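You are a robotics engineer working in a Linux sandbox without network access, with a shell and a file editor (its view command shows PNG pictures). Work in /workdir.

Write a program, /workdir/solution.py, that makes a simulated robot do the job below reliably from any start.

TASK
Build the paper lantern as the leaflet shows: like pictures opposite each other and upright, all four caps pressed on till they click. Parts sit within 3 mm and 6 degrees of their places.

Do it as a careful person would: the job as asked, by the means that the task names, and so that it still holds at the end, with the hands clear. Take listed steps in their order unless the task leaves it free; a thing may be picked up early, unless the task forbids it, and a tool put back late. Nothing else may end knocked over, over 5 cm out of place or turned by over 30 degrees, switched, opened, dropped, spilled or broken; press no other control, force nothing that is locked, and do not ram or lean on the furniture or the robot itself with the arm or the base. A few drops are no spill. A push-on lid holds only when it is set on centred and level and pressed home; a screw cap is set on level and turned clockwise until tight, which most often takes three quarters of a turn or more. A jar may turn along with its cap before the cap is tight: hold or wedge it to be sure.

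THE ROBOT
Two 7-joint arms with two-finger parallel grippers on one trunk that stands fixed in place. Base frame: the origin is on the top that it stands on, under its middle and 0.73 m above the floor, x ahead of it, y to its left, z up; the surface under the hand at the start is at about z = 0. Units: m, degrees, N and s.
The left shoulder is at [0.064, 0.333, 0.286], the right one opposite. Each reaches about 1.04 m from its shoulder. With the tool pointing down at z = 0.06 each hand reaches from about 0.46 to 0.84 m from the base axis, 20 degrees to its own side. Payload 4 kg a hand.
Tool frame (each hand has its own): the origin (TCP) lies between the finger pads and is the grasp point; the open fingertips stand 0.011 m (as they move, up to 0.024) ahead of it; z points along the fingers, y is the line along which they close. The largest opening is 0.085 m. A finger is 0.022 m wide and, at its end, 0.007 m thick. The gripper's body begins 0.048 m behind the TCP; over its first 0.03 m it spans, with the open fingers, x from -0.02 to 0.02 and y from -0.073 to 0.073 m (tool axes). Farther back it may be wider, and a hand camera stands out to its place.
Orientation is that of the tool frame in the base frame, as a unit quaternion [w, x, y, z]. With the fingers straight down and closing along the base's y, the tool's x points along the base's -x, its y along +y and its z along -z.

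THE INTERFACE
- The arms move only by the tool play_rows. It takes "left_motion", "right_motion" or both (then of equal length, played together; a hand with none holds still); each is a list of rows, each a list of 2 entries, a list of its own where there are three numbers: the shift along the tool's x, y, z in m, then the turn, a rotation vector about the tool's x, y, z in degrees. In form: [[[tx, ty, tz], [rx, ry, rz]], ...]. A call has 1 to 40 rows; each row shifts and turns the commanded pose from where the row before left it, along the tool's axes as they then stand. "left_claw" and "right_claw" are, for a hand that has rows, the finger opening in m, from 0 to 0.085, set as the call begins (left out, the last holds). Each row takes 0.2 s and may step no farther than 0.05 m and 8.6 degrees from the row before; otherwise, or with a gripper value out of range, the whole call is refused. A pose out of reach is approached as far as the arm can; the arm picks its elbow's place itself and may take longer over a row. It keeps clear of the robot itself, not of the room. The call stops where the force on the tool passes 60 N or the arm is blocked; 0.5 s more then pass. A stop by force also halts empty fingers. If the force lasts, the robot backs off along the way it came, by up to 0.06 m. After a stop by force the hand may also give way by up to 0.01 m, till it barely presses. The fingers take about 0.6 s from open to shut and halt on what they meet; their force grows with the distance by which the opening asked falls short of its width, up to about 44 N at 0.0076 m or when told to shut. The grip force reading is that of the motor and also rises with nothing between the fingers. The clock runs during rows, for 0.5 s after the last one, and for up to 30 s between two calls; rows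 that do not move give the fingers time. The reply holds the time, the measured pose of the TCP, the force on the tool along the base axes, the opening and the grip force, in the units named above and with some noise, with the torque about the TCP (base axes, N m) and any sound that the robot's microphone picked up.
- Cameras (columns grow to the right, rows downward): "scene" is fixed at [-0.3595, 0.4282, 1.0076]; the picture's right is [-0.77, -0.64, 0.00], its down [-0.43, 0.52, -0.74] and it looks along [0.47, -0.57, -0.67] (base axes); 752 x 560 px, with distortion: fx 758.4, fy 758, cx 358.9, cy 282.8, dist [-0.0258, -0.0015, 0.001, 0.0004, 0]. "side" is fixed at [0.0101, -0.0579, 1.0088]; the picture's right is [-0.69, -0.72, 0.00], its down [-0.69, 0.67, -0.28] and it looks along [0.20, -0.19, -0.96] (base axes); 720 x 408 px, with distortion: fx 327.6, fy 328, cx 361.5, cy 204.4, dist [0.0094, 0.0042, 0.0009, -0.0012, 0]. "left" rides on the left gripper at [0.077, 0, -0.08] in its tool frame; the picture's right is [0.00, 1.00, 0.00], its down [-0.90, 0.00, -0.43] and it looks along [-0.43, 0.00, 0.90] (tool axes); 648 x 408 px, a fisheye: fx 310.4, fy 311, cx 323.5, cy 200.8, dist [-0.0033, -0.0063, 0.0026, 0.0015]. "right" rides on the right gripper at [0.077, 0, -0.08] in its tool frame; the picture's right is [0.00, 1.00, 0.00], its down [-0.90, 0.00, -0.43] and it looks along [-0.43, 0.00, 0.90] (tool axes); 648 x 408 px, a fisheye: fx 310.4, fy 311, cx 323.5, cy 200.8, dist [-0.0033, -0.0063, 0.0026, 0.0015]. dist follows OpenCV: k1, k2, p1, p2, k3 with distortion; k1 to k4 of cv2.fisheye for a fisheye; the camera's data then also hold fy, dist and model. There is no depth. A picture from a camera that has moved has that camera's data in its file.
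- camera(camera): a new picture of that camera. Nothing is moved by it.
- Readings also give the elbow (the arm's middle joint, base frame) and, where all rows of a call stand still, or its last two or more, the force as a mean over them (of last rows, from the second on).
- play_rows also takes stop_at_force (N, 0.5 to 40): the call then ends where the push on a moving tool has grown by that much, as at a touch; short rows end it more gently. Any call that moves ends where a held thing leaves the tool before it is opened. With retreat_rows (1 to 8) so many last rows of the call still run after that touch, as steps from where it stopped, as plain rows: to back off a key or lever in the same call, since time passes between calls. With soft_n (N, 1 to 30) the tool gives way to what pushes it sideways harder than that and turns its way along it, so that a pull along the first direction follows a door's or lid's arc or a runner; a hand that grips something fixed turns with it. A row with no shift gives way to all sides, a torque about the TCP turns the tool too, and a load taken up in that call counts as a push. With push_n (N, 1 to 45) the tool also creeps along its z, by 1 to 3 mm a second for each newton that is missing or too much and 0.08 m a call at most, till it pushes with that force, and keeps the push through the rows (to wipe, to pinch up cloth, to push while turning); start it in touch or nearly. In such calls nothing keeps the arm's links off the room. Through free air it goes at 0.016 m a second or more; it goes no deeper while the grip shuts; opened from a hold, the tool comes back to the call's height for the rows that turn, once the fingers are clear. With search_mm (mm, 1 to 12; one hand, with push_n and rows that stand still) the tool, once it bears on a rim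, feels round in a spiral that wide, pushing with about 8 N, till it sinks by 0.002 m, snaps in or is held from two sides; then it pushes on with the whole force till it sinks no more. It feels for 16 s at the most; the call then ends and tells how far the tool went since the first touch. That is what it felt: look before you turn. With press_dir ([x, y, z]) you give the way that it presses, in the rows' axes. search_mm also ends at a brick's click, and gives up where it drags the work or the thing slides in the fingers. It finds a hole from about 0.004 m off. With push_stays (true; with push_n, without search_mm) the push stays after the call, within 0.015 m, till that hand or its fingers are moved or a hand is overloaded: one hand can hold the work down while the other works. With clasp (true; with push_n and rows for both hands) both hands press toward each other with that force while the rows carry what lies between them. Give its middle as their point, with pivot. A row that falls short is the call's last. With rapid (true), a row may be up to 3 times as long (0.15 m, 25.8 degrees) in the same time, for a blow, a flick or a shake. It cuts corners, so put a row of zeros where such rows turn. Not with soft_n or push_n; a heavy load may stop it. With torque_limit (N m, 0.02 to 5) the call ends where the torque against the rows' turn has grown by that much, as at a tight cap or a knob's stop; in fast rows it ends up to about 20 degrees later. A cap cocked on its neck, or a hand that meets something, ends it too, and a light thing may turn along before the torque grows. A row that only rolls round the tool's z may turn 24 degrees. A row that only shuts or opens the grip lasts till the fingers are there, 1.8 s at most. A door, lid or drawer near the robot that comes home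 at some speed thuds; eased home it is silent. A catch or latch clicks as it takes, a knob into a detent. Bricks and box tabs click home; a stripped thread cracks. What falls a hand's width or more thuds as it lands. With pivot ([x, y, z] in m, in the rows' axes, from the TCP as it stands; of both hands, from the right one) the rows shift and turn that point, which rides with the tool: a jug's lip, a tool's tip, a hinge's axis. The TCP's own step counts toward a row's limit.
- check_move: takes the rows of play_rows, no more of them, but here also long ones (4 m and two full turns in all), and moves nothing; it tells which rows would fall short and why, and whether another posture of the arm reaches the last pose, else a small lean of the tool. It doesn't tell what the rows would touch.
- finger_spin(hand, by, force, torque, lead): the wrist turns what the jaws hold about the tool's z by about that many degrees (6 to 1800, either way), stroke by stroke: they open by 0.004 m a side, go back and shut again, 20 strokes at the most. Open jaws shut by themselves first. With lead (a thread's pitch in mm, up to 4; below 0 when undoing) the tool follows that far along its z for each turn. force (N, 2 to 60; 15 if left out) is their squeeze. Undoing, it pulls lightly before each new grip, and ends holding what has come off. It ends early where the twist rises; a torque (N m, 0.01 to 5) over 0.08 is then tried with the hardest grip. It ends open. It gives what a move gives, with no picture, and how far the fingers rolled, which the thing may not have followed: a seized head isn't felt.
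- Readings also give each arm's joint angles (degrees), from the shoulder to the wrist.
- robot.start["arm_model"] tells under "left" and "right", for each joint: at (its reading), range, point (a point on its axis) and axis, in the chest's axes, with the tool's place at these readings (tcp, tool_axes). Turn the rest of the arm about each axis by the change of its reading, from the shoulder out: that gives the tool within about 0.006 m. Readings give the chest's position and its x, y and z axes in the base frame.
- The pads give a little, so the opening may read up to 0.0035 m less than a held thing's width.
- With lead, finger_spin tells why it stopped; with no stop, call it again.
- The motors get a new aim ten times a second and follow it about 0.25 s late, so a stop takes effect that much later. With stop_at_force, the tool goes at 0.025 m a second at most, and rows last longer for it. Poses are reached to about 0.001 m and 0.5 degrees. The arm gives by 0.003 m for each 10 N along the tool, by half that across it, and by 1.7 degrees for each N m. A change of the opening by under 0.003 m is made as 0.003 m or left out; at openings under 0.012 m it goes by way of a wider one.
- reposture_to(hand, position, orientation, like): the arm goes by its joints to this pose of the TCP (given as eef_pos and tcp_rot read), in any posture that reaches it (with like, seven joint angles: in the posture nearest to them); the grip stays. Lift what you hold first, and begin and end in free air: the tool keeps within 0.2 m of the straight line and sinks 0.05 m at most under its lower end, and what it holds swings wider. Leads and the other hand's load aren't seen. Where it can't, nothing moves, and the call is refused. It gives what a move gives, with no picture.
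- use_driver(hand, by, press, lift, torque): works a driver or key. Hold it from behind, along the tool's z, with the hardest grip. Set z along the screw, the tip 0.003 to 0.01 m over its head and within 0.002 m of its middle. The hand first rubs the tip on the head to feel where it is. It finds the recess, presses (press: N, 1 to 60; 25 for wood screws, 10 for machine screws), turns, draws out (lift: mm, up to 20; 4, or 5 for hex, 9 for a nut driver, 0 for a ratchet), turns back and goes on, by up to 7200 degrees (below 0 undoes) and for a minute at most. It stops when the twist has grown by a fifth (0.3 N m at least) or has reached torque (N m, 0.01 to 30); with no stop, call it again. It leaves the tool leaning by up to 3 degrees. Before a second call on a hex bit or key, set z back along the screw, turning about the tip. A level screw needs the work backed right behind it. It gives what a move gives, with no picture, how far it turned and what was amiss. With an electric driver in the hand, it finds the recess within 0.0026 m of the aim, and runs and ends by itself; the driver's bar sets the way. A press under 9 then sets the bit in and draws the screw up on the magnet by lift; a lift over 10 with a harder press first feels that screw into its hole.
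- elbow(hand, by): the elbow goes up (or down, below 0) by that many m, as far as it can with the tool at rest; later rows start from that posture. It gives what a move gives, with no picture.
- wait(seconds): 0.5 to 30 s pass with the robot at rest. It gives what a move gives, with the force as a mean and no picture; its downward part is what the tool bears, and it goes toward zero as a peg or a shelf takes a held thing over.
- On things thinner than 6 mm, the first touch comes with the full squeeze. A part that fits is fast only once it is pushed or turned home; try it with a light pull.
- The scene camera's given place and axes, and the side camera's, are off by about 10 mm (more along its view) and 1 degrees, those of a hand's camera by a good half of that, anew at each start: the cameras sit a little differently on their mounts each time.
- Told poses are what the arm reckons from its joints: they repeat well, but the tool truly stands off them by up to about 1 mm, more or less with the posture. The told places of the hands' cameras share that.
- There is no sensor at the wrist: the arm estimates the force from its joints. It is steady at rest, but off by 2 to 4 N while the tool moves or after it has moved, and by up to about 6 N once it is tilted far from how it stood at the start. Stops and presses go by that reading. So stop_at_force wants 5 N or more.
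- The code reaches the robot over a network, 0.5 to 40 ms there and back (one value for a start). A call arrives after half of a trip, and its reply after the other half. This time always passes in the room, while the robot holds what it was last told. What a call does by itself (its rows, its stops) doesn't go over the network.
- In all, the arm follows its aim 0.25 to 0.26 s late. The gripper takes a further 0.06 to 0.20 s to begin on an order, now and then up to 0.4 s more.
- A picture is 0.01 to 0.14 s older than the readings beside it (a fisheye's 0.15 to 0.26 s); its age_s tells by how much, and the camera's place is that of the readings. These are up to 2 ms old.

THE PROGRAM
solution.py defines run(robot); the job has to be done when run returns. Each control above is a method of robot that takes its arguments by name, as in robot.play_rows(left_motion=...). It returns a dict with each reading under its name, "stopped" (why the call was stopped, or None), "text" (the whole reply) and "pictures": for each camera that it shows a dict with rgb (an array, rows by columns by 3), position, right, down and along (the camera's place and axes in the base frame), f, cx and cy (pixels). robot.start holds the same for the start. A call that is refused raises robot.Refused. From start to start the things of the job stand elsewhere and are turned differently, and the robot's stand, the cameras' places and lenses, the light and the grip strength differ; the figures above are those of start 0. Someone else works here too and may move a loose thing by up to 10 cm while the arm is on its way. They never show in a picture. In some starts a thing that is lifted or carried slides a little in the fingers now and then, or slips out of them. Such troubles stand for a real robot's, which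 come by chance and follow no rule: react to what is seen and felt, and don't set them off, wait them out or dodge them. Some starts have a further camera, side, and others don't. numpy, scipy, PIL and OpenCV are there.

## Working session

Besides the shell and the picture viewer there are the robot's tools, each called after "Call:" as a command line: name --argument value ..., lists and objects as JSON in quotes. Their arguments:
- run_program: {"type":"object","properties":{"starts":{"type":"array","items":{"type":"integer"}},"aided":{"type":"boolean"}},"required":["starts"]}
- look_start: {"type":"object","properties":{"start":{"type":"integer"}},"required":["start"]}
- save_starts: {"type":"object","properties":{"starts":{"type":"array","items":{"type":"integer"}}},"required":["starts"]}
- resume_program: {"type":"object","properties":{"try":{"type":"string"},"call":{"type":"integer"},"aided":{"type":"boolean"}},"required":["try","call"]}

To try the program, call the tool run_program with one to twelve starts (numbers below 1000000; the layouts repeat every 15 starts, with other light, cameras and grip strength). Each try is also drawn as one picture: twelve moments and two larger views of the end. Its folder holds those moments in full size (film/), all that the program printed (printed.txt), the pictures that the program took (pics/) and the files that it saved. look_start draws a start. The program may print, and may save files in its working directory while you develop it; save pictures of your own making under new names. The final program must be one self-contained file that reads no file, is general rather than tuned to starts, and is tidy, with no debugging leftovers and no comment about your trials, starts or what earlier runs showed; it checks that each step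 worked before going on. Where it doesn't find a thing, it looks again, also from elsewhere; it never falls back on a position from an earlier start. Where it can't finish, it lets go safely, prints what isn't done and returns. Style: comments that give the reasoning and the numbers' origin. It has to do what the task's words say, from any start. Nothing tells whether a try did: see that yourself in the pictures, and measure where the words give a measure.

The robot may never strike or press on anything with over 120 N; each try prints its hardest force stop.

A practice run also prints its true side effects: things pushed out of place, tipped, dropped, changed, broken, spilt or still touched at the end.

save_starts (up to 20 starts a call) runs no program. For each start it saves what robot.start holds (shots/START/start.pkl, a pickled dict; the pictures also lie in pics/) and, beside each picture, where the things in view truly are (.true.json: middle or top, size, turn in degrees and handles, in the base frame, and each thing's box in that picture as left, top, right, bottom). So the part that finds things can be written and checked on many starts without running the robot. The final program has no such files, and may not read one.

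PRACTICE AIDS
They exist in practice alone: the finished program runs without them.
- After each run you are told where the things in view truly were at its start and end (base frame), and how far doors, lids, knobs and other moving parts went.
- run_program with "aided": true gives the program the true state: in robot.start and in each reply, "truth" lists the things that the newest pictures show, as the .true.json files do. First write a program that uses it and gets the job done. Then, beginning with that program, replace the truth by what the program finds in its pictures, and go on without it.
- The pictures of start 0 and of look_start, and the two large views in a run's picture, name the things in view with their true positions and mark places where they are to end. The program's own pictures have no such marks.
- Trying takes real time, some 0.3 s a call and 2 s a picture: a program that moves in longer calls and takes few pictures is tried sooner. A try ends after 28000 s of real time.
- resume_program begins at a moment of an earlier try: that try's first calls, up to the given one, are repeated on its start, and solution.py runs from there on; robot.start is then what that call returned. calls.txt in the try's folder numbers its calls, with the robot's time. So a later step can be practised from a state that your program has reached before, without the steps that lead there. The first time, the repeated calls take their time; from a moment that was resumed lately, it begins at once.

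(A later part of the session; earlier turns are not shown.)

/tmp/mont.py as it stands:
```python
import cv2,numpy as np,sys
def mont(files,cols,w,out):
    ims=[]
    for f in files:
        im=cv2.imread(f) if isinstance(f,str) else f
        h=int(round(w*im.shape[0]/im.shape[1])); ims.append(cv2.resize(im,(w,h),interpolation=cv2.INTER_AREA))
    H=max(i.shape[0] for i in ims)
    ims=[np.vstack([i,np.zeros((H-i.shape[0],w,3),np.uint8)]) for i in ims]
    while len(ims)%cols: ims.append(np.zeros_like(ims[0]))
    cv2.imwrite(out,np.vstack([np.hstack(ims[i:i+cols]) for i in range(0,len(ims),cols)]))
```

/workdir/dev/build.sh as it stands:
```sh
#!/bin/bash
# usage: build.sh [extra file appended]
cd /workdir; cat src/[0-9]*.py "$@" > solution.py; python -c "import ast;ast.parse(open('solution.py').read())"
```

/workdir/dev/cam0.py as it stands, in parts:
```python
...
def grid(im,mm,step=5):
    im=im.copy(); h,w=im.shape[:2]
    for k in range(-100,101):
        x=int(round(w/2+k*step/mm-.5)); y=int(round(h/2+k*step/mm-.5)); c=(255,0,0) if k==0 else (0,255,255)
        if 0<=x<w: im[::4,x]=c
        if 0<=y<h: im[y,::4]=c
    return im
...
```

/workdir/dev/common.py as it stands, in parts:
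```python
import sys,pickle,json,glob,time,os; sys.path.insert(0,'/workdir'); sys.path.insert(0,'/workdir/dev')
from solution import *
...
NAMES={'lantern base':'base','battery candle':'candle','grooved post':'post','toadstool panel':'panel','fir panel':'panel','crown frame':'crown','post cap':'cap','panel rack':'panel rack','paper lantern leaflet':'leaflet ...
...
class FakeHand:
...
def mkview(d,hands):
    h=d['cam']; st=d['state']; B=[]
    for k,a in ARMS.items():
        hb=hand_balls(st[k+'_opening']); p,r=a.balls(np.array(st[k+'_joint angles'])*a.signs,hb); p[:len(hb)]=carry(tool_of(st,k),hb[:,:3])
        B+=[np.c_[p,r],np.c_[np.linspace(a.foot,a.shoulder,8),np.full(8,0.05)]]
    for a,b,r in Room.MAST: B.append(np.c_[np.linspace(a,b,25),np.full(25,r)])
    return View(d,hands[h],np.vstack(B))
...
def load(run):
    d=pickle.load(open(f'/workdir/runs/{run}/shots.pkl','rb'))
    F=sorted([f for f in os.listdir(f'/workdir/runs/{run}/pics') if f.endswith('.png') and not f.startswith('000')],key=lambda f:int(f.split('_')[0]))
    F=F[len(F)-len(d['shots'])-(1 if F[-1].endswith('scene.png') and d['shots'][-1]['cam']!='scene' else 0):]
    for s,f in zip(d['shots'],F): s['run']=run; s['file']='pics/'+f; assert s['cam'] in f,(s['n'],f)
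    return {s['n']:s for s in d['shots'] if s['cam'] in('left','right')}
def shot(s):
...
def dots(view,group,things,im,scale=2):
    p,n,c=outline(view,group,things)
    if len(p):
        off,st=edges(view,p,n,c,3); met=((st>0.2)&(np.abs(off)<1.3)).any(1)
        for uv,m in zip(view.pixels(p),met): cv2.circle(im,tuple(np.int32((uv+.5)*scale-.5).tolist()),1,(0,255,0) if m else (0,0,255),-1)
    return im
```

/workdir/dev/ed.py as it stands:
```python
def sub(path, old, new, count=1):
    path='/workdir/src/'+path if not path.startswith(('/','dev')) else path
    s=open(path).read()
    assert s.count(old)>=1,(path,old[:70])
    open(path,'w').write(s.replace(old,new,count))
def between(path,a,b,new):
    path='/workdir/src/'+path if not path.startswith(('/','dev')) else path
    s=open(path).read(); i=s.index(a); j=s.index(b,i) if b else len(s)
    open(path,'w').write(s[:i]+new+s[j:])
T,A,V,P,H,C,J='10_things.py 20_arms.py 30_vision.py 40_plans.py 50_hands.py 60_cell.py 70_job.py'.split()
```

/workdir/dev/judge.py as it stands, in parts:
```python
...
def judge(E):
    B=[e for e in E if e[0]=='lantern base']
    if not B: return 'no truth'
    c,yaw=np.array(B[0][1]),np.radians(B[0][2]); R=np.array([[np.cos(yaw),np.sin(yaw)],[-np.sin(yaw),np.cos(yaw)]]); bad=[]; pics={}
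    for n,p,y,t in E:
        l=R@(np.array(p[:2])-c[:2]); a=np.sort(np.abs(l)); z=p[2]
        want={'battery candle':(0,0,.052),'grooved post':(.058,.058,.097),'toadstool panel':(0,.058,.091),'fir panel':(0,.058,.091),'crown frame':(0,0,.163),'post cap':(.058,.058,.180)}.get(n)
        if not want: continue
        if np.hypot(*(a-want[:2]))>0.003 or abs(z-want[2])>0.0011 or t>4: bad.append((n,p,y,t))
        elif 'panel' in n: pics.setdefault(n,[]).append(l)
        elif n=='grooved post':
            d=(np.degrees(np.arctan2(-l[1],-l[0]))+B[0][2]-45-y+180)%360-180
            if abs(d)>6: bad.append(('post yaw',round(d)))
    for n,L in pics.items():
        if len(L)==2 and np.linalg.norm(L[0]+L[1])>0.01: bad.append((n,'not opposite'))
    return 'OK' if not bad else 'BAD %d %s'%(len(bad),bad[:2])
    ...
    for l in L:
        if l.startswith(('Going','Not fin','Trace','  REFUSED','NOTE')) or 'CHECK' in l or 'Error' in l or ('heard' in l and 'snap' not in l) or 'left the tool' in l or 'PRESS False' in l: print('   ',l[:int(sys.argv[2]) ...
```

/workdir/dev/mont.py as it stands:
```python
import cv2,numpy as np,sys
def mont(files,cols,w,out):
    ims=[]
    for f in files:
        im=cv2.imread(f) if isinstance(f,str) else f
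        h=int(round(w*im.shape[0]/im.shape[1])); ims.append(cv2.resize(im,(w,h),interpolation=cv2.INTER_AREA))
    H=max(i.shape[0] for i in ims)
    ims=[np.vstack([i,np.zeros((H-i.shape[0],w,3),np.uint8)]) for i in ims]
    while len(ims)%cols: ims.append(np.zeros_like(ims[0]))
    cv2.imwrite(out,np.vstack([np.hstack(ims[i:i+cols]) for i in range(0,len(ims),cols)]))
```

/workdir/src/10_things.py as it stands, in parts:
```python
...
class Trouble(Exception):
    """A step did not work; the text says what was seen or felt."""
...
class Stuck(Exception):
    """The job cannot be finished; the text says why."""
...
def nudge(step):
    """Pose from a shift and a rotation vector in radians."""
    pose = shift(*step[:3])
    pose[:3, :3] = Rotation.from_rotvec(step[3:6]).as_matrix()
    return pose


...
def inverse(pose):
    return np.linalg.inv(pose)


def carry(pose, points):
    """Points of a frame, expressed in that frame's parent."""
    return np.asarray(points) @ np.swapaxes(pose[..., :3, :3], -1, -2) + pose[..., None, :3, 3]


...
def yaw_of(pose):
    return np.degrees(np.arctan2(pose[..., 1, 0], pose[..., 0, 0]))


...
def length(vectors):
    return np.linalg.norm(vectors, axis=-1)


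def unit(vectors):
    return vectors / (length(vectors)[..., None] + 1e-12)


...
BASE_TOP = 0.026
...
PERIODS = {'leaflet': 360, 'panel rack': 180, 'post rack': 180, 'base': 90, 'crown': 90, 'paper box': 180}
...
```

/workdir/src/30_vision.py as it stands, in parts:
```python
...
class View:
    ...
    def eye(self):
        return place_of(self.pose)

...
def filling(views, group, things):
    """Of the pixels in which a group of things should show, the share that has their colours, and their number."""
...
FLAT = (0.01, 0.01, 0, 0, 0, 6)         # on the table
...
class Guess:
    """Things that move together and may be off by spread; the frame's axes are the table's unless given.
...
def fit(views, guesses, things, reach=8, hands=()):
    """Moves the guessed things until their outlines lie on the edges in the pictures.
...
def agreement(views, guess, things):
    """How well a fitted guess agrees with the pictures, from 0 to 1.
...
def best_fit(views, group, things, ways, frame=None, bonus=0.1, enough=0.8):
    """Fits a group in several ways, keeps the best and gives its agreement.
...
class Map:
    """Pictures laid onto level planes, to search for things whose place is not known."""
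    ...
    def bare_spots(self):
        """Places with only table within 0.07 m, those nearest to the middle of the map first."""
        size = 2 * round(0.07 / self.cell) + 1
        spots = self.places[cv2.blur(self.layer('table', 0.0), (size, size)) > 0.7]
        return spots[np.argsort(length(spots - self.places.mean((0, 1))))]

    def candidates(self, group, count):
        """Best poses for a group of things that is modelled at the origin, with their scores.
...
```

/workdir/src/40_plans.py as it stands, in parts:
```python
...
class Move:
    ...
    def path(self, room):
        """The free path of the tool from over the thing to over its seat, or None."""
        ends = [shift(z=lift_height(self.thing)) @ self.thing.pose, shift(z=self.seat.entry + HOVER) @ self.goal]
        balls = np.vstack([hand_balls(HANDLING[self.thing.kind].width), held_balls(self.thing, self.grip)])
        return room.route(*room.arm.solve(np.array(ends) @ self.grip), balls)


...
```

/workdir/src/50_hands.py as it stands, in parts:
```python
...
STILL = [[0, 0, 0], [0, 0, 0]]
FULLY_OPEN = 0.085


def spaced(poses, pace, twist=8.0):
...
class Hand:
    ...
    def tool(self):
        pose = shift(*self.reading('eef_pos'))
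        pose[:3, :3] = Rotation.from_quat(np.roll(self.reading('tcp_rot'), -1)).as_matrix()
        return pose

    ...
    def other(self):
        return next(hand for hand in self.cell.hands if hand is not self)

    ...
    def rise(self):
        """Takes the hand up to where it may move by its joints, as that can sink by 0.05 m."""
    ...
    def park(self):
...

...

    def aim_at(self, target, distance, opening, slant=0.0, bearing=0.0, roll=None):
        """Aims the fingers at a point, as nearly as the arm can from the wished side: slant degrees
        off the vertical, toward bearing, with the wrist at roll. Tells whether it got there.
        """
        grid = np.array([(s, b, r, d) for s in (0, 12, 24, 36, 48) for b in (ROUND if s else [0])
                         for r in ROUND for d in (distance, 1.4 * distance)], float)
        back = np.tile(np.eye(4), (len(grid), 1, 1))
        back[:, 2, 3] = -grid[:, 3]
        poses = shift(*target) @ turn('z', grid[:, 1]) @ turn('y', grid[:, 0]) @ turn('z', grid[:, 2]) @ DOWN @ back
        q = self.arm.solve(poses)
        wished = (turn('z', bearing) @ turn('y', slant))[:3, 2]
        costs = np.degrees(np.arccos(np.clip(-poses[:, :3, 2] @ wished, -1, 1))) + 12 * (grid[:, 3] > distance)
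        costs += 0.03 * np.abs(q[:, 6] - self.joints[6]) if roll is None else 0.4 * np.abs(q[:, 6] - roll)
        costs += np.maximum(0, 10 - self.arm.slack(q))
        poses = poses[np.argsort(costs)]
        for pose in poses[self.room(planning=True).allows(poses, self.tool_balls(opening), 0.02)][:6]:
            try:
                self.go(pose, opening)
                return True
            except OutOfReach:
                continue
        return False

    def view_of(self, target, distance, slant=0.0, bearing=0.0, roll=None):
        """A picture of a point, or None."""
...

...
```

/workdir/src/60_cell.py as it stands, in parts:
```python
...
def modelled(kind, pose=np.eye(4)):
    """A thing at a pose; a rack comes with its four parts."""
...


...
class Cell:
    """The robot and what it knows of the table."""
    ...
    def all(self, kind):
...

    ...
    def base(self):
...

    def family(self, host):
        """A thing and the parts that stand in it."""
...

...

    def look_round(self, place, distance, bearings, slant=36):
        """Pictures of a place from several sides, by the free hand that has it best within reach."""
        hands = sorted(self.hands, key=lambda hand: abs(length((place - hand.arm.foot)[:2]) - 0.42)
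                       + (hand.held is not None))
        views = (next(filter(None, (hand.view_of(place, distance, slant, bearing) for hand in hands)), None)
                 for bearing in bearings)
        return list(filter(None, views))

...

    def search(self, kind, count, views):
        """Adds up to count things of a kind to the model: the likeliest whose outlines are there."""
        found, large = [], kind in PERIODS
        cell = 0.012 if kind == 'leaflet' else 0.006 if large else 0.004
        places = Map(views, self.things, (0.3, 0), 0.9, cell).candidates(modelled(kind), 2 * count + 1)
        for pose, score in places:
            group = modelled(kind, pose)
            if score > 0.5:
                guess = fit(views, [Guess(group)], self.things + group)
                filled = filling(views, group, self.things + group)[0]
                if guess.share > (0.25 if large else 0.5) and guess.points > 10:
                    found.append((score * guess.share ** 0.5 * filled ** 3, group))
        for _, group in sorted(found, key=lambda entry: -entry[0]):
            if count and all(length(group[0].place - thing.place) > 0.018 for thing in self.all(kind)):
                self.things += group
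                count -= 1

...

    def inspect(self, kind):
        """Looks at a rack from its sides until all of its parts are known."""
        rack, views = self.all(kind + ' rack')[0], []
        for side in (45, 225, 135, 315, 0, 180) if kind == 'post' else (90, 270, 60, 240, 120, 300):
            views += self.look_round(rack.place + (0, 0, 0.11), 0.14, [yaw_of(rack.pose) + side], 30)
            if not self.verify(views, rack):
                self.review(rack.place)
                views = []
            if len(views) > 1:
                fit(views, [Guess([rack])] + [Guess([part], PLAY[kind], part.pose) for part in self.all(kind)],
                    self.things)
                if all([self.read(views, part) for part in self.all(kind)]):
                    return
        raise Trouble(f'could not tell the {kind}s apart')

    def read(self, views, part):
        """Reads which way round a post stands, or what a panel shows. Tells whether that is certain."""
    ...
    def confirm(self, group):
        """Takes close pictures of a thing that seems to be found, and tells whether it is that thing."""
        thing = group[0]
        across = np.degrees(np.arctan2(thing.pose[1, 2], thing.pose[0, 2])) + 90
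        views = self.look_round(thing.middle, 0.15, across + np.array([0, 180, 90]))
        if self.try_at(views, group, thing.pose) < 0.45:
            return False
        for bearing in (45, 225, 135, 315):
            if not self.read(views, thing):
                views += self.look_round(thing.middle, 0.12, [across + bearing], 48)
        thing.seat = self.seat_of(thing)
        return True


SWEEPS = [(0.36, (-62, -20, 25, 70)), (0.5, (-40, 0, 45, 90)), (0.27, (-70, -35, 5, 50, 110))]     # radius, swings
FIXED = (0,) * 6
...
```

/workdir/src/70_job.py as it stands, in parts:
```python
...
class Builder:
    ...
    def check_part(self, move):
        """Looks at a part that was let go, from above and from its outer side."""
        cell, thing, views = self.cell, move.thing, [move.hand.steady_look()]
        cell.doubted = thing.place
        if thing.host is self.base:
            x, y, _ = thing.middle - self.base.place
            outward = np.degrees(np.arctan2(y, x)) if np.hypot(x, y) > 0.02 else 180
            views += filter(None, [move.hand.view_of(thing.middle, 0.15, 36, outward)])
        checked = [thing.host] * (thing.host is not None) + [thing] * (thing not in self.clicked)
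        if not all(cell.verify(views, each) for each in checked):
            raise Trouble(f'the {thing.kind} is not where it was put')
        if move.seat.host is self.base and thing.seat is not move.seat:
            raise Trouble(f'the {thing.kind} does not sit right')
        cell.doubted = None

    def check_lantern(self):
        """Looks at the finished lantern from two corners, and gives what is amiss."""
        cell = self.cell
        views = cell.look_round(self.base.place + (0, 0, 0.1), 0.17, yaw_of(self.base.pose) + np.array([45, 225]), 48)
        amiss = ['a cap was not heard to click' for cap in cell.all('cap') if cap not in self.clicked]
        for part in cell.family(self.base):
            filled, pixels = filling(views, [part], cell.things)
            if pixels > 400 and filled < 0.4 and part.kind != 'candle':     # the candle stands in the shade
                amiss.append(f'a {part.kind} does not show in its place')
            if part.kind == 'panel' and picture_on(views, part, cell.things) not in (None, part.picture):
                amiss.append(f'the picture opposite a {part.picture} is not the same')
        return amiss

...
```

```bash
cd /workdir; sed -i "s/('Going','Not fin',/('Going','Not fin','Cannot','Not done','A ','The ','While',/; s/abs(z-want\[2\])>0.0011/abs(z-want[2])>0.0021/" dev/judge.py; python dev/judge.py 019 260
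```

```text
== 019_start16 BAD 1 [('post cap', [0.099, 0.167, 0.011], 59.0, 0.0)] ['real time 544 s, cpu 102 s']
      [528] CHECK right hand would fall short: row 21, 22, 23 (row 21: the arm would meet the robot's body; short by 0.012 m and 1.0 degrees; no clear posture reaches the last pose from here) joints [76.9, -14.3, -22.8, 133.1, 32.2, 69.3, 7.4]
      [529] CHECK right hand would fall short: row 21, 22, 23 (row 21: the arm would meet the robot's body; short by 0.01 m and 1.0 degrees; no clear posture reaches the last pose from here) joints [76.9, -14.3, -22.8, 133.1, 32.2, 69.3, 7.4]
    Going on after this: the cap is not where it was
    Cannot finish: neither arm can bring the cap to its place
    Not done: put in 1 cap
== 019_start19 BAD 14 [('battery candle', [-0.049, -0.154, 0.036], 4.0, 0.0), ('grooved post', [0.178, -0.407, 0.095], -61.0, 0.0)] ['real time 163 s, cpu 44 s']
    Cannot finish: could not tell the panels apart
    Not done: all steps
== 019_start22 BAD 14 [('battery candle', [0.1, 0.238, 0.036], 103.0, 0.0), ('grooved post', [0.273, -0.106, 0.095], -104.0, 0.0)] ['real time 200 s, cpu 67 s']
    Cannot finish: not found: crown, candle, cap
    Not done: all steps
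== 019_start23 OK ['real time 578 s, cpu 107 s']
      [291] CHECK right hand would fall short: row 16, 17, 18, 19, 20, 21, 22 (row 16: the arm would meet the robot's body; short by 0.005 m and 0.0 degrees; no clear posture reaches the last pose from here; it does with the tool turned by [9.0, -12.0, 0.0] degree
      [292] CHECK right hand would fall short: row 16, 17, 18, 19, 20, 21, 22 (row 16: the arm would meet the robot's body; short by 0.006 m and 1.0 degrees; no clear posture reaches the last pose from here; it does with the tool turned by [28.0, -12.0, 0.0] degre
    Going on after this: the base is not where it was
    The lantern is built.
== 019_start25 BAD 1 [('post cap', [0.258, -0.308, 0.011], 138.0, 0.0)] ['real time 677 s, cpu 179 s']
    Going on after this: the cap is not where it was
    Going on after this: the cap is not where it was
    Going on after this: the cap is not where it was
    Going on after this: the cap is not where it was
    Going on after this: the cap does not sit right
    Cannot finish: neither arm can bring the cap to its place
    Not done: put in 2 cap
```

```bash
cd /workdir && grep -v "^END\|^  *$" runs/019_start19/printed.txt | cut -c1-170; echo; grep -v "^END\|^  *$" runs/019_start22/printed.txt | cut -c1-170; echo; sed -n '/^MOVE.*cap/,$p' runs/019_start16/printed.txt | grep -v "^END\|^  *$\|CHECK" | cut -c1-170 | tail -22
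```

```text
  mount left [-0.506 -2.014 -2.754] [0.263 0.41  0.699]
  mount right [ 2.75  -0.626  3.068] [ 0.064 -0.632  0.047]
    [110] best_fit post rack(5) 0.88 by [-0.9 -0.1  0. ] 0.1 
    [114] best_fit post rack(5) 0.87 by [0.2 0.2 0. ] 0.0 
    [118] best_fit post rack(5) 0.89 by [ 0. -0.  0.] 0.0 
    [122] best_fit panel rack(5) 0.66 by [-0.2 -0.8  0. ] 0.0 err [ 3.2 -1.1  0. ] -0.0 t0 
    [129] best_fit panel rack(5) 0.66 by [0.  0.1 0. ] 0.1 err [ 3.3 -0.9  0. ] -0.1 t0 
    [133] best_fit panel rack(5) 0.81 by [ 0.  -0.2 -0. ] 0.1 err [-0.9 -0.9  0. ] 0.1 t0 
    [137] best_fit panel rack(5) 0.81 by [ 0. -0.  0.] 0.1 err [-1.  -0.9  0. ] -0.0 t0 
    [141] best_fit panel rack(5) 0.85 by [ 0.  -0.1  0. ] 0.1 err [-0.5 -1.   0. ] 0.1 t0 
    [145] best_fit panel rack(5) 0.84 by [0.1 0.  0. ] 0.0 err [-1.  -0.9  0. ] 0.0 t0 
Cannot finish: could not tell the panels apart
Not done: all steps
real time 163 s, cpu 44 s

  mount left [ -3.428   9.295 -15.689] [-0.553 -1.264  0.543]
  mount right [  6.278  11.052 -11.736] [-0.708 -0.092 -0.522]
Cannot finish: not found: crown, candle, cap
Not done: all steps
real time 200 s, cpu 67 s

    [608] best_fit base(12) 0.74 by [-0.4 -0.1  0. ] 0.1 err [ 0.2 -1.   0.1] -0.5 t0 
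    [608] best_fit cap(1) 0.69 by [ 0. -0.  0.] 0.0 err [-0.5 -0.1 -2. ] -0.5 t0 
  [618] t=835.9 play_rows  ['heard: snap'] [0.2038, -0.125, 0.2151] F [-1.7, 0.7, 16.3] 0.0 33.3
MOVE [621] t=839 left cap [ 0.127 -0.008  0.   ] cost 11 lean 0/0 cpu 0.9
    [629] fetch cap(1) 0.82 by [-0.1  0.   0. ] 0.0 err [0.7 0.6 0. ] 0.3 t0 
    [644] look_at_held cap(1) 0.92 by [0.2 0.1 0.6] 0.1 err [0.8 0.5 0.4] 0.3 t0 
    [648] look_at_held cap(1) 0.65 by [-0.  -0.   0.1] 0.0 err [0.7 0.5 0.8] 0.2 t0 
    [648] look_at_held base(12) 0.75 by [0.4 0.6 0. ] 0.1 err [ 0.6 -0.3  0.1] -0.5 t0 
    [661] best_fit base(13) 0.78 by [-0.   0.1  0. ] 0.0 err [ 0.6 -0.3  0.1] -0.5 t0 
    [661] best_fit cap(1) 0.80 by [0. 0. 0.] 0.0 err [ 0.3 -0.1 -2. ] 0.5 t0 
  [676] t=903.5 play_rows  ['heard: snap'] [0.3494, -0.2005, 0.2148] F [0.0, 0.2, 16.5] 0.0 32.7
MOVE [680] t=908 left cap [ 0.049 -0.189  0.   ] cost 1 lean 0/0 cpu 0.6
    [684] fetch cap(1) 0.85 by [-0.   0.3  0. ] 0.0 err [ 0.1 -0.   0. ] -0.3 t0 
    [699] look_at_held cap(1) 0.93 by [0.4 0.2 0.8] 0.1 err [0.4 0.4 0.6] -0.3 t0 
    [703] look_at_held cap(1) 0.84 by [ 0.   0.  -0.1] 0.0 err [0.3 0.3 0.8] 0.2 t0 
    [703] look_at_held base(13) 0.81 by [0.7 0.4 0. ] 0.1 err [1.3 0.1 0.1] -0.4 t0 
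    [716] best_fit base(14) 0.80 by [-0.2 -0.3  0. ] 0.1 err [ 1.1 -0.2  0.1] -0.4 t0 
    [716] best_fit cap(1) 0.60 by [0. 0. 0.] 0.0 err [ 0.5 -0.1 -2. ] -0.4 t0 
  [731] t=954.4 play_rows  ['heard: snap'] [0.2395, -0.2362, 0.2151] F [1.3, 0.0, 17.8] 0.0 33.0
Cannot finish: neither arm can bring the cap to its place
Not done: put in 1 cap
real time 544 s, cpu 102 s
```

```bash
cd /workdir && cat > /tmp/v3.py <<'EOF'
import sys; sys.path.insert(0,'/workdir/dev')
from common import *
S=load(sys.argv[1]); ims=[]
ns=list(map(int,sys.argv[2:])) 
if ns[0]<0: ns=list(S)[-ns[0]-1:][:ns[1]]
for n in ns:
    v,T=shot(S[n]); im=v.rgb[:,:,::-1].copy()
    if T: im=dots(v,T,T,im,1)
    cv2.putText(im,'%d %s'%(n,S[n]['tag'].split('/')[-1]),(5,25),0,0.7,(0,255,255),2); ims.append(im)
while len(ims)%3: ims.append(ims[0]*0)
cv2.imwrite('/tmp/v.png',np.vstack([np.hstack(ims[i:i+3]) for i in range(0,len(ims),3)]))
EOF
python /tmp/v3.py 019_start19 122 129 133 137 141 145
```

```text
(no output)
```

View /tmp/v.png

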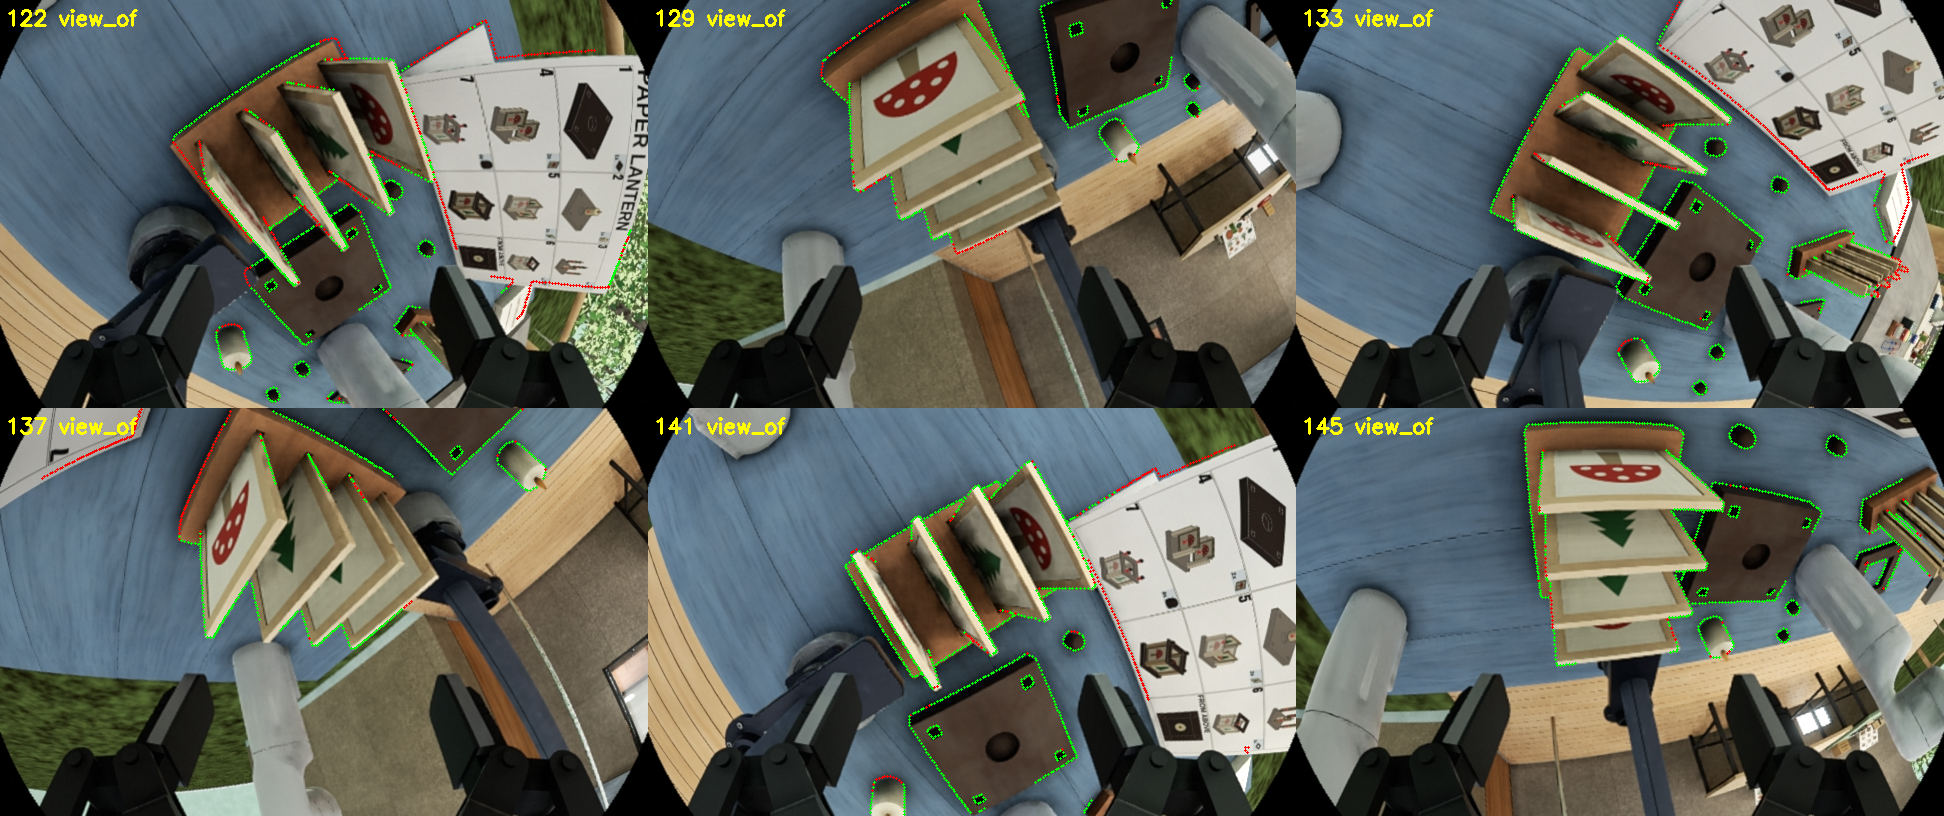

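```bash
cd /workdir && cat > /tmp/es.py <<'EOF'
import sys; sys.path.insert(0,'/workdir/dev')
from common import *
S=load(sys.argv[1]); sh=[s for s in S.values() if 'sweep' in s['tag']][:8]
V=[]
for s in sh:
    v,_=shot(s); v.hand.mount=np.eye(4); V.append(v)
tr={(x['name'],tuple(x['centre'])):x for s in sh for x in s['truth'] or []}
things=[]
for kind in PERIODS:
    cell=0.012 if kind=='leaflet' else 0.006; found=[]
    for pose,score in Map(V,things,(0.3,0),0.9,cell).candidates(modelled(kind),3):
        g=modelled(kind,pose); guess=fit(V,[Guess(g)],things+g); f=filling(V,g,things+g)[0]
        print(kind,g[0].place,round(yaw_of(g[0].pose)),'score %.2f share %.2f/%d fill %.2f'%(score,guess.share,guess.points,f))
        if score>0.5 and guess.share>0.25: found.append((score*guess.share**0.5*f**3,g))
    if found: things+=max(found,key=lambda e:e[0])[1]
ims=[dots(v,things,things,v.rgb[:,:,::-1].copy(),1) for v in V]
while len(ims)%3: ims.append(ims[0]*0)
cv2.imwrite('/tmp/v.png',np.vstack([np.hstack(ims[i:i+3]) for i in range(0,len(ims),3)]))
EOF
OPENBLAS_NUM_THREADS=1 python /tmp/es.py 019_start22
```

```text
leaflet [ 0.516 -0.023  0.   ] -91 score 0.67 share 0.26/953 fill 0.85
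leaflet [ 0.486 -0.116  0.   ] 103 score 0.60 share 0.05/978 fill 0.61
leaflet [ 0.521 -0.39   0.   ] 94 score 0.59 share 0.10/718 fill 0.51
panel rack [0.269 0.296 0.   ] 81 score 0.55 share 0.32/982 fill 0.71
panel rack [0.317 0.299 0.   ] 81 score 0.45 share 0.18/1023 fill 0.54
panel rack [0.224 0.302 0.   ] 83 score 0.43 share 0.23/859 fill 0.57
post rack [ 0.267 -0.186  0.   ] 76 score 0.59 share 0.44/700 fill 0.62
post rack [ 0.255 -0.234  0.   ] 76 score 0.49 share 0.34/667 fill 0.49
post rack [ 0.279 -0.137 -0.   ] 76 score 0.45 share 0.30/758 fill 0.47
base [0.182 0.023 0.   ] 3 score 0.78 share 0.22/832 fill 0.88
base [0.232 0.023 0.   ] 6 score 0.60 share 0.09/828 fill 0.72
base [ 0.053 -0.174  0.   ] 80 score 0.58 share 0.26/440 fill 0.51
crown [0.18  0.025 0.   ] 3 score 0.58 share 0.17/1100 fill 0.87
crown [0.263 0.027 0.   ] 0 score 0.47 share 0.06/1077 fill 0.53
crown [0.089 0.016 0.   ] 2 score 0.44 share 0.05/744 fill 0.57
paper box [ 0.563 -0.5    0.   ] 79 score 0.79 share 0.47/346 fill 0.95
paper box [ 0.522 -0.524  0.   ] 169 score 0.64 share 0.19/398 fill 0.64
paper box [ 0.541 -0.451  0.   ] 165 score 0.62 share 0.13/409 fill 0.65
```

View /tmp/v.png

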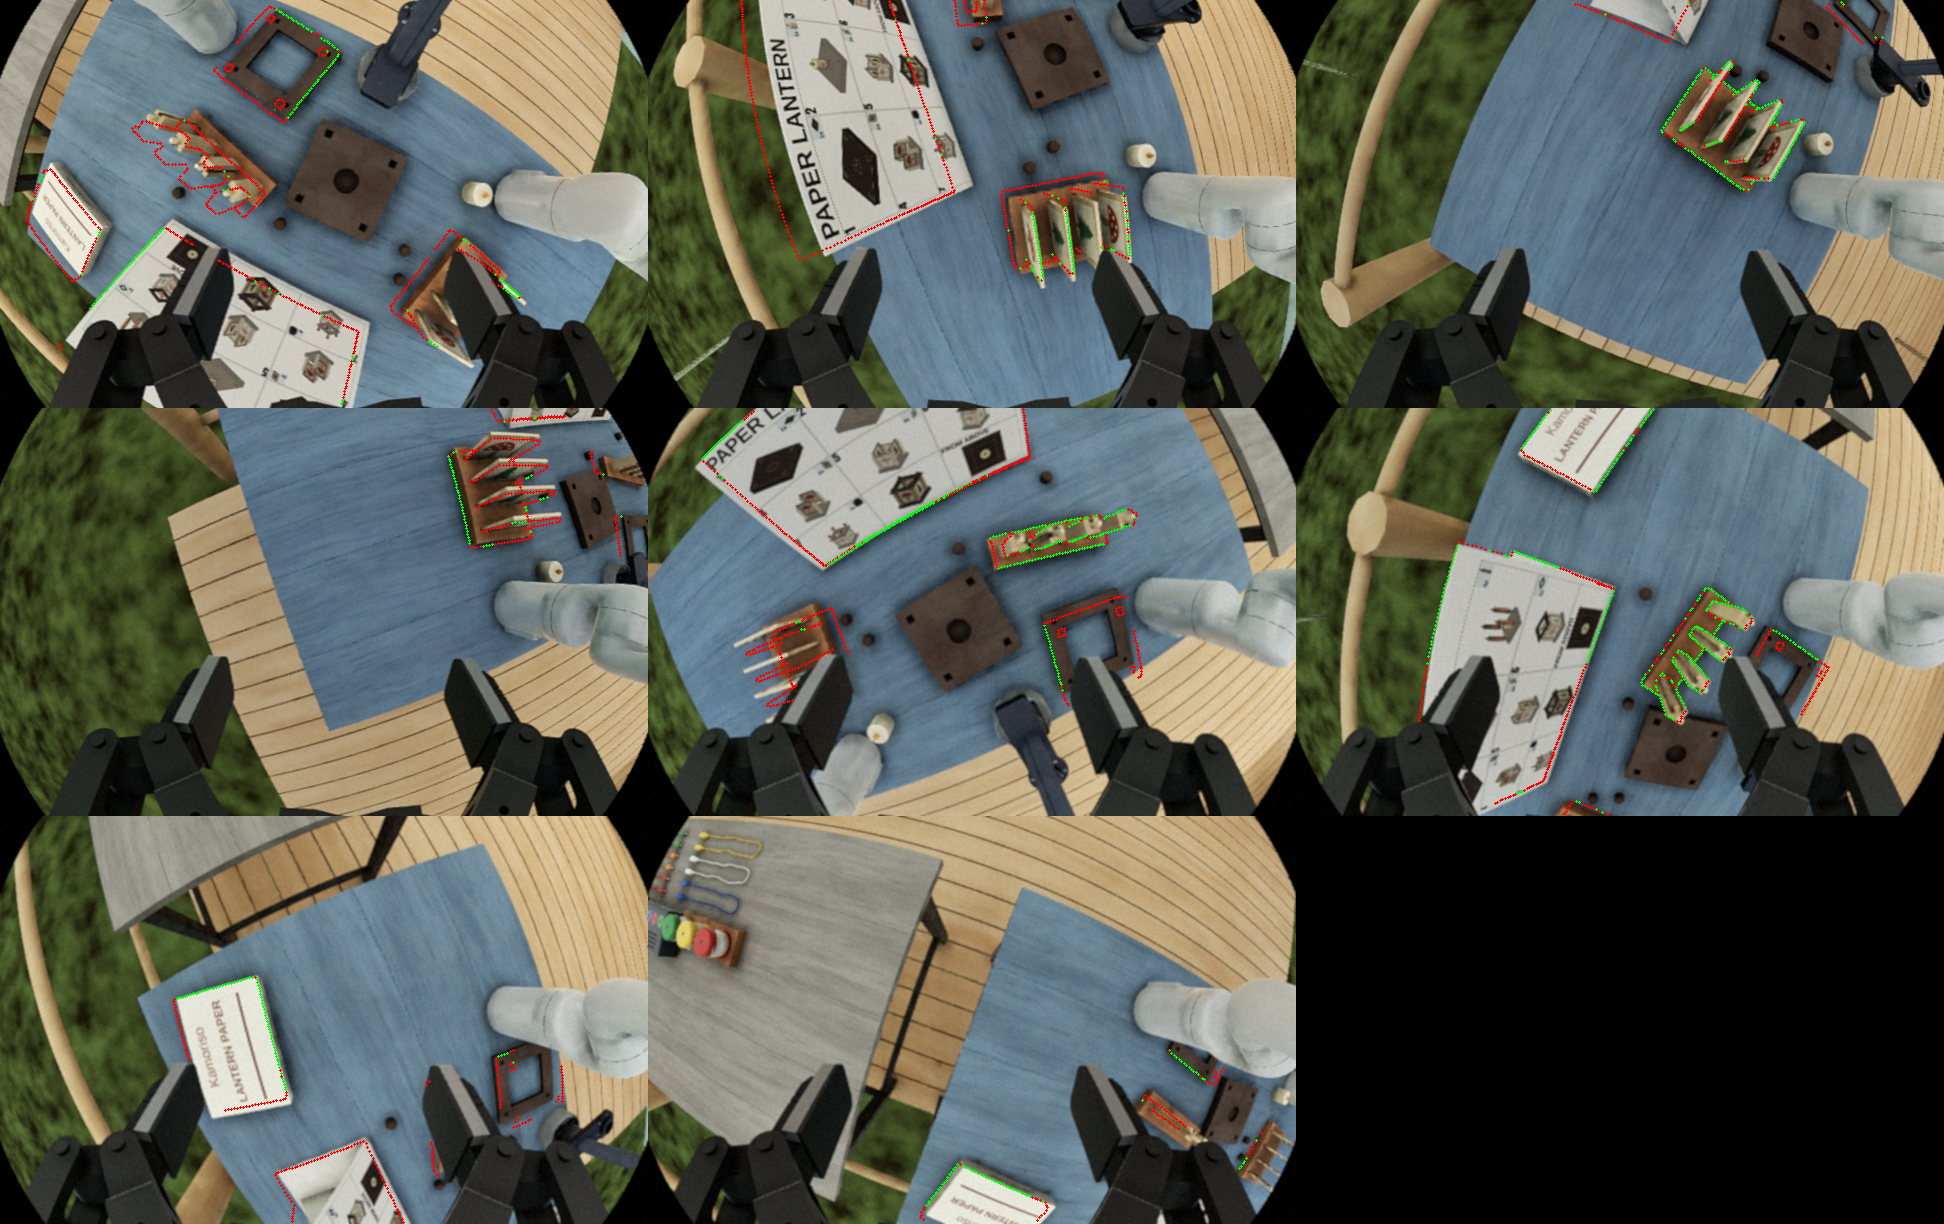

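```bash
cd /workdir && python - <<'EOF'
import sys; sys.path.insert(0,'dev')
from ed import *
between(C,"    def search(self, kind","    def inspect(",'''    def search(self, kind, count, views, rough=False):
        """Adds up to count things of a kind to the model: the likeliest whose outlines are there.

        In a rough search the cameras are too far off for outlines, so colour alone counts.
        """
        found, cell = [], 0.012 if kind == 'leaflet' or rough else 0.006 if kind in PERIODS else 0.004
        for pose, score in Map(views, self.things, (0.3, 0), 0.9, cell).candidates(modelled(kind), 2 * count + 1):
            group = modelled(kind, pose)
            if rough:
                found.append((score * filling(views, group, self.things + group)[0], group))
            elif score > 0.5:
                agrees = best_fit(views, group, self.things + group, [(pose, FLAT, 10)])
                found += [(score * agrees, group)] * bool(agrees > (0.25 if kind == 'leaflet' else 0.4))
        for _, group in sorted(found, key=lambda entry: -entry[0]):
            if count and all(length(group[0].place - thing.place) > 0.018 for thing in self.all(kind)):
                self.things += group
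                count -= 1

    def large_things(self):
        return [Guess(self.family(thing)) for thing in self.things if thing.kind in PERIODS]

    def level_cameras(self, views):
        """A first calibration: the pictures of the large things have to agree with each other."""
        for kind in PERIODS:
            self.search(kind, 1, views, rough=True)
        for reach in (24, 12):
            fit(views, self.large_things(), self.things, reach, self.hands)
        self.things = []

    def survey(self):
        """Finds everything. Large things come first: they calibrate the cameras for the small ones."""
        for hand in self.hands:
            hand.rise()
        for hand in sorted(self.hands, key=lambda hand: -hand.tool[1, 3] * hand.outward):
            hand.park()
        views = []
        for sweep in SWEEPS:
            views += self.sweep(*sweep)
            if self.hands[0].doubt > 0.005:
                self.things = []
                self.level_cameras(views)
            for kind in PERIODS:
                if not self.all(kind):
                    self.search(kind, 1, views)
            if self.all('base'):
                if self.hands[0].doubt > 0.005:
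                    self.calibrate(views)
                for kind in KIT:
                    if len(self.all(kind)) < KIT[kind]:
                        self.search(kind, KIT[kind] - len(self.all(kind)), views)
            missing = [kind for kind, count in KIT.items() if len(self.all(kind)) < count]
            if not missing:
                self.spots = Map(views, [], (0.4, 0), 0.6, 0.02).bare_spots()
                return
        raise Stuck('not found: ' + ', '.join(missing))

    def calibrate(self, overview):
        """Finds how the cameras really sit on the hands.

        Rolling the wrist swings a mount's error round while the things stay put, which tells the
        two apart; two distances tell a shift of the camera from a tilt.
        """
        fit(overview, self.large_things(), self.things, 10, self.hands)
        flat = [Guess([thing]) for thing in self.all('base') + self.all('crown')]
        for hand in self.hands[::-1]:
            target = self.base.place + (0, 0, BASE_TOP)
            views = [hand.view_of(target, distance, roll=roll) for distance, roll in
                     ((0.27, 130), (0.13, 135), (0.13, 45), (0.13, -45), (0.13, -135), (0.27, -50))]
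            overview += filter(None, views)
            for reach in (12, 5):
                fit([view for view in overview if view.hand is hand], flat, self.things, reach, [hand])
            hand.doubt = 0.003
        fit(overview, self.large_things(), self.things, 8)

''')
sub(C,"SWEEPS = [","KIT = {'leaflet': 1, 'panel rack': 1, 'post rack': 1, 'base': 1, 'crown': 1, 'candle': 1, 'cap': 4}\nSWEEPS = [")
sub(C,'''                if all([self.read(views, part) for part in self.all(kind)]):
                    return
        raise Trouble(f'could not tell the {kind}s apart')
''','''                unread = [part for part in self.all(kind) if not self.read(views, part)]
                pictures = [part.picture for part in self.all(kind) if part not in unread]
                if kind == 'panel' and len(unread) == 1 and len(set(pictures)) == 2:
                    unread.pop().picture = min(pictures, key=pictures.count)        # there are two of each
                if not unread:
                    return
        raise Stuck(f'could not tell the {kind}s apart')
''')
sub(C,"[yaw_of(rack.pose) + side], 30)","[yaw_of(rack.pose) + side], 45)")
sub(C,"def look_round(self, place, distance, bearings, slant=36):","def look_round(self, place, distance, bearings, slant=40):")
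between(H,"    def aim_at(","        grid = ",'''    def aim_at(self, target, distance, opening, slant=0.0, bearing=0.0, roll=None):
        """Aims the fingers at a point and tells whether the hand got there. They point straight down
        as nearly as the arm can, or else the camera looks from slant degrees toward bearing.
        """
''')
sub(H,'''        costs = np.degrees(np.arccos(np.clip(-poses[:, :3, 2] @ wished, -1, 1))) + 12 * (grid[:, 3] > distance)
''','''        sight = unit(carry(poses, [CAMERA if slant else (0, 0, 0)])[:, 0] - target)
        costs = np.degrees(np.arccos(np.clip(sight @ wished, -1, 1))) + 0.15 * grid[:, 0] + 12 * (grid[:, 3] > distance)
''')
sub(H,"FULLY_OPEN = 0.085\n","FULLY_OPEN = 0.085\nCAMERA = (0.077, 0, -0.08)      # in the tool frame\n")
sub(J,"view_of(thing.middle, 0.15, 36, outward)","view_of(thing.middle, 0.15, 45, outward)")
sub(J,"np.array([45, 225]), 48)","np.array([45, 225]), 55)")
sub(C,"[across + bearing], 48)","[across + bearing], 55)")
EOF
dev/build.sh; cat > /tmp/es2.py <<'EOF'
import sys; sys.path.insert(0,'/workdir/dev')
from common import *
rng=np.random.default_rng(int(sys.argv[1]))
runs=[d.split('/')[-1] for d in sorted(glob.glob('/workdir/runs/01[5-9]_*'))]
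seen=set(); R=[]
for r in runs[::-1]:
    if r.split('start')[1] not in seen and os.path.exists(f'/workdir/runs/{r}/shots.pkl'): seen.add(r.split('start')[1]); R.append(r)
for run in R[int(sys.argv[1])%2::2]:
    try: S=load(run)
    except Exception as e: continue
    sh=[s for s in S.values() if 'sweep' in s['tag']][:8]
    if len(sh)<6: continue
    H={k:FakeHand() for k in('left','right')}; last=list(S.values())[-1]['mounts']; V=[]
    err={k:(last[i]@inverse(nudge(rng.normal(size=6)*(0.005,0.005,0.007,0.012,0.012,0.012))) if 'start22' not in run else np.eye(4)) for i,k in enumerate(H)}
    for s in sh:
        d=dict(s); d['rgb']=cv2.imread(f"/workdir/runs/{run}/{s['file']}")[:,:,::-1].copy(); v=mkview(d,H); v.told=v.told@err[s['cam']]; V.append(v)
    tr=[x for s in sh for x in s['truth'] or []]
    c=Cell.__new__(Cell); c.things=[]; c.hands=list(H.values()); t0=time.process_time()
    c.level_cameras(V)
    for k in PERIODS: c.search(k,1,V)
    out=''
    for k in PERIODS:
        if not c.all(k): out+=' NO-'+k; continue
        th=c.all(k)[0]; g=fit(V,[Guess(c.family(th),(0,)*6)],c.things,4); a=agreement(V,g,c.things)
        if k=='post rack': th=c.all('post')[0]
        L=[length(np.array(x['centre'])-th.middle)*1e3 for x in tr if NAMES.get(x['name'])==th.kind]
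        out+=' | %s %.2f %s'%(k[:6],a,'%.0f'%min(L) if L else '-')
    print(run,out,'%.0fs'%(time.process_time()-t0),flush=True)
EOF
export OPENBLAS_NUM_THREADS=1; (python /tmp/es2.py 0 & python /tmp/es2.py 1; wait)
```

```text
019_start23  | leafle 0.87 2 | panel  0.71 3 | post r 0.82 1 | base 0.91 1 | crown 0.89 0 | paper  0.77 - 12s
019_start25  | leafle 0.88 2 | panel  0.70 5 | post r 0.83 1 | base 0.95 2 | crown 0.91 1 | paper  0.78 - 12s
019_start19  | leafle 0.88 1 | panel  0.70 4 | post r 0.82 1 | base 0.88 0 | crown 0.88 1 | paper  0.66 - 12s
019_start22  | leafle 0.89 1 | panel  0.63 - | post r 0.74 1 | base 0.92 1 | crown 0.86 1 | paper  0.78 - 12s
017_start29  | leafle 0.86 1 | panel  0.66 5 | post r 0.81 1 | base 0.91 1 | crown 0.88 2 | paper  0.55 - 12s
019_start16  | leafle 0.88 1 | panel  0.65 5 | post r 0.82 1 | base 0.91 1 | crown 0.87 0 | paper  0.77 - 12s
017_start27  | leafle 0.83 2 | panel  0.70 3 | post r 0.84 2 | base 0.94 1 | crown 0.89 2 | paper  0.80 - 12s
017_start24  | leafle 0.87 1 | panel  0.69 5 | post r 0.87 1 | base 0.92 1 | crown 0.82 1 | paper  0.56 - 13s
015_start3  | leafle 0.84 1 | panel  0.75 3 | post r 0.78 1 | base 0.90 1 | crown 0.87 1 | paper  0.53 - 13s
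015_start11  | leafle 0.88 1 | panel  0.68 - | post r 0.83 1 | base 0.92 1 | crown 0.88 0 | paper  0.53 - 13s
```

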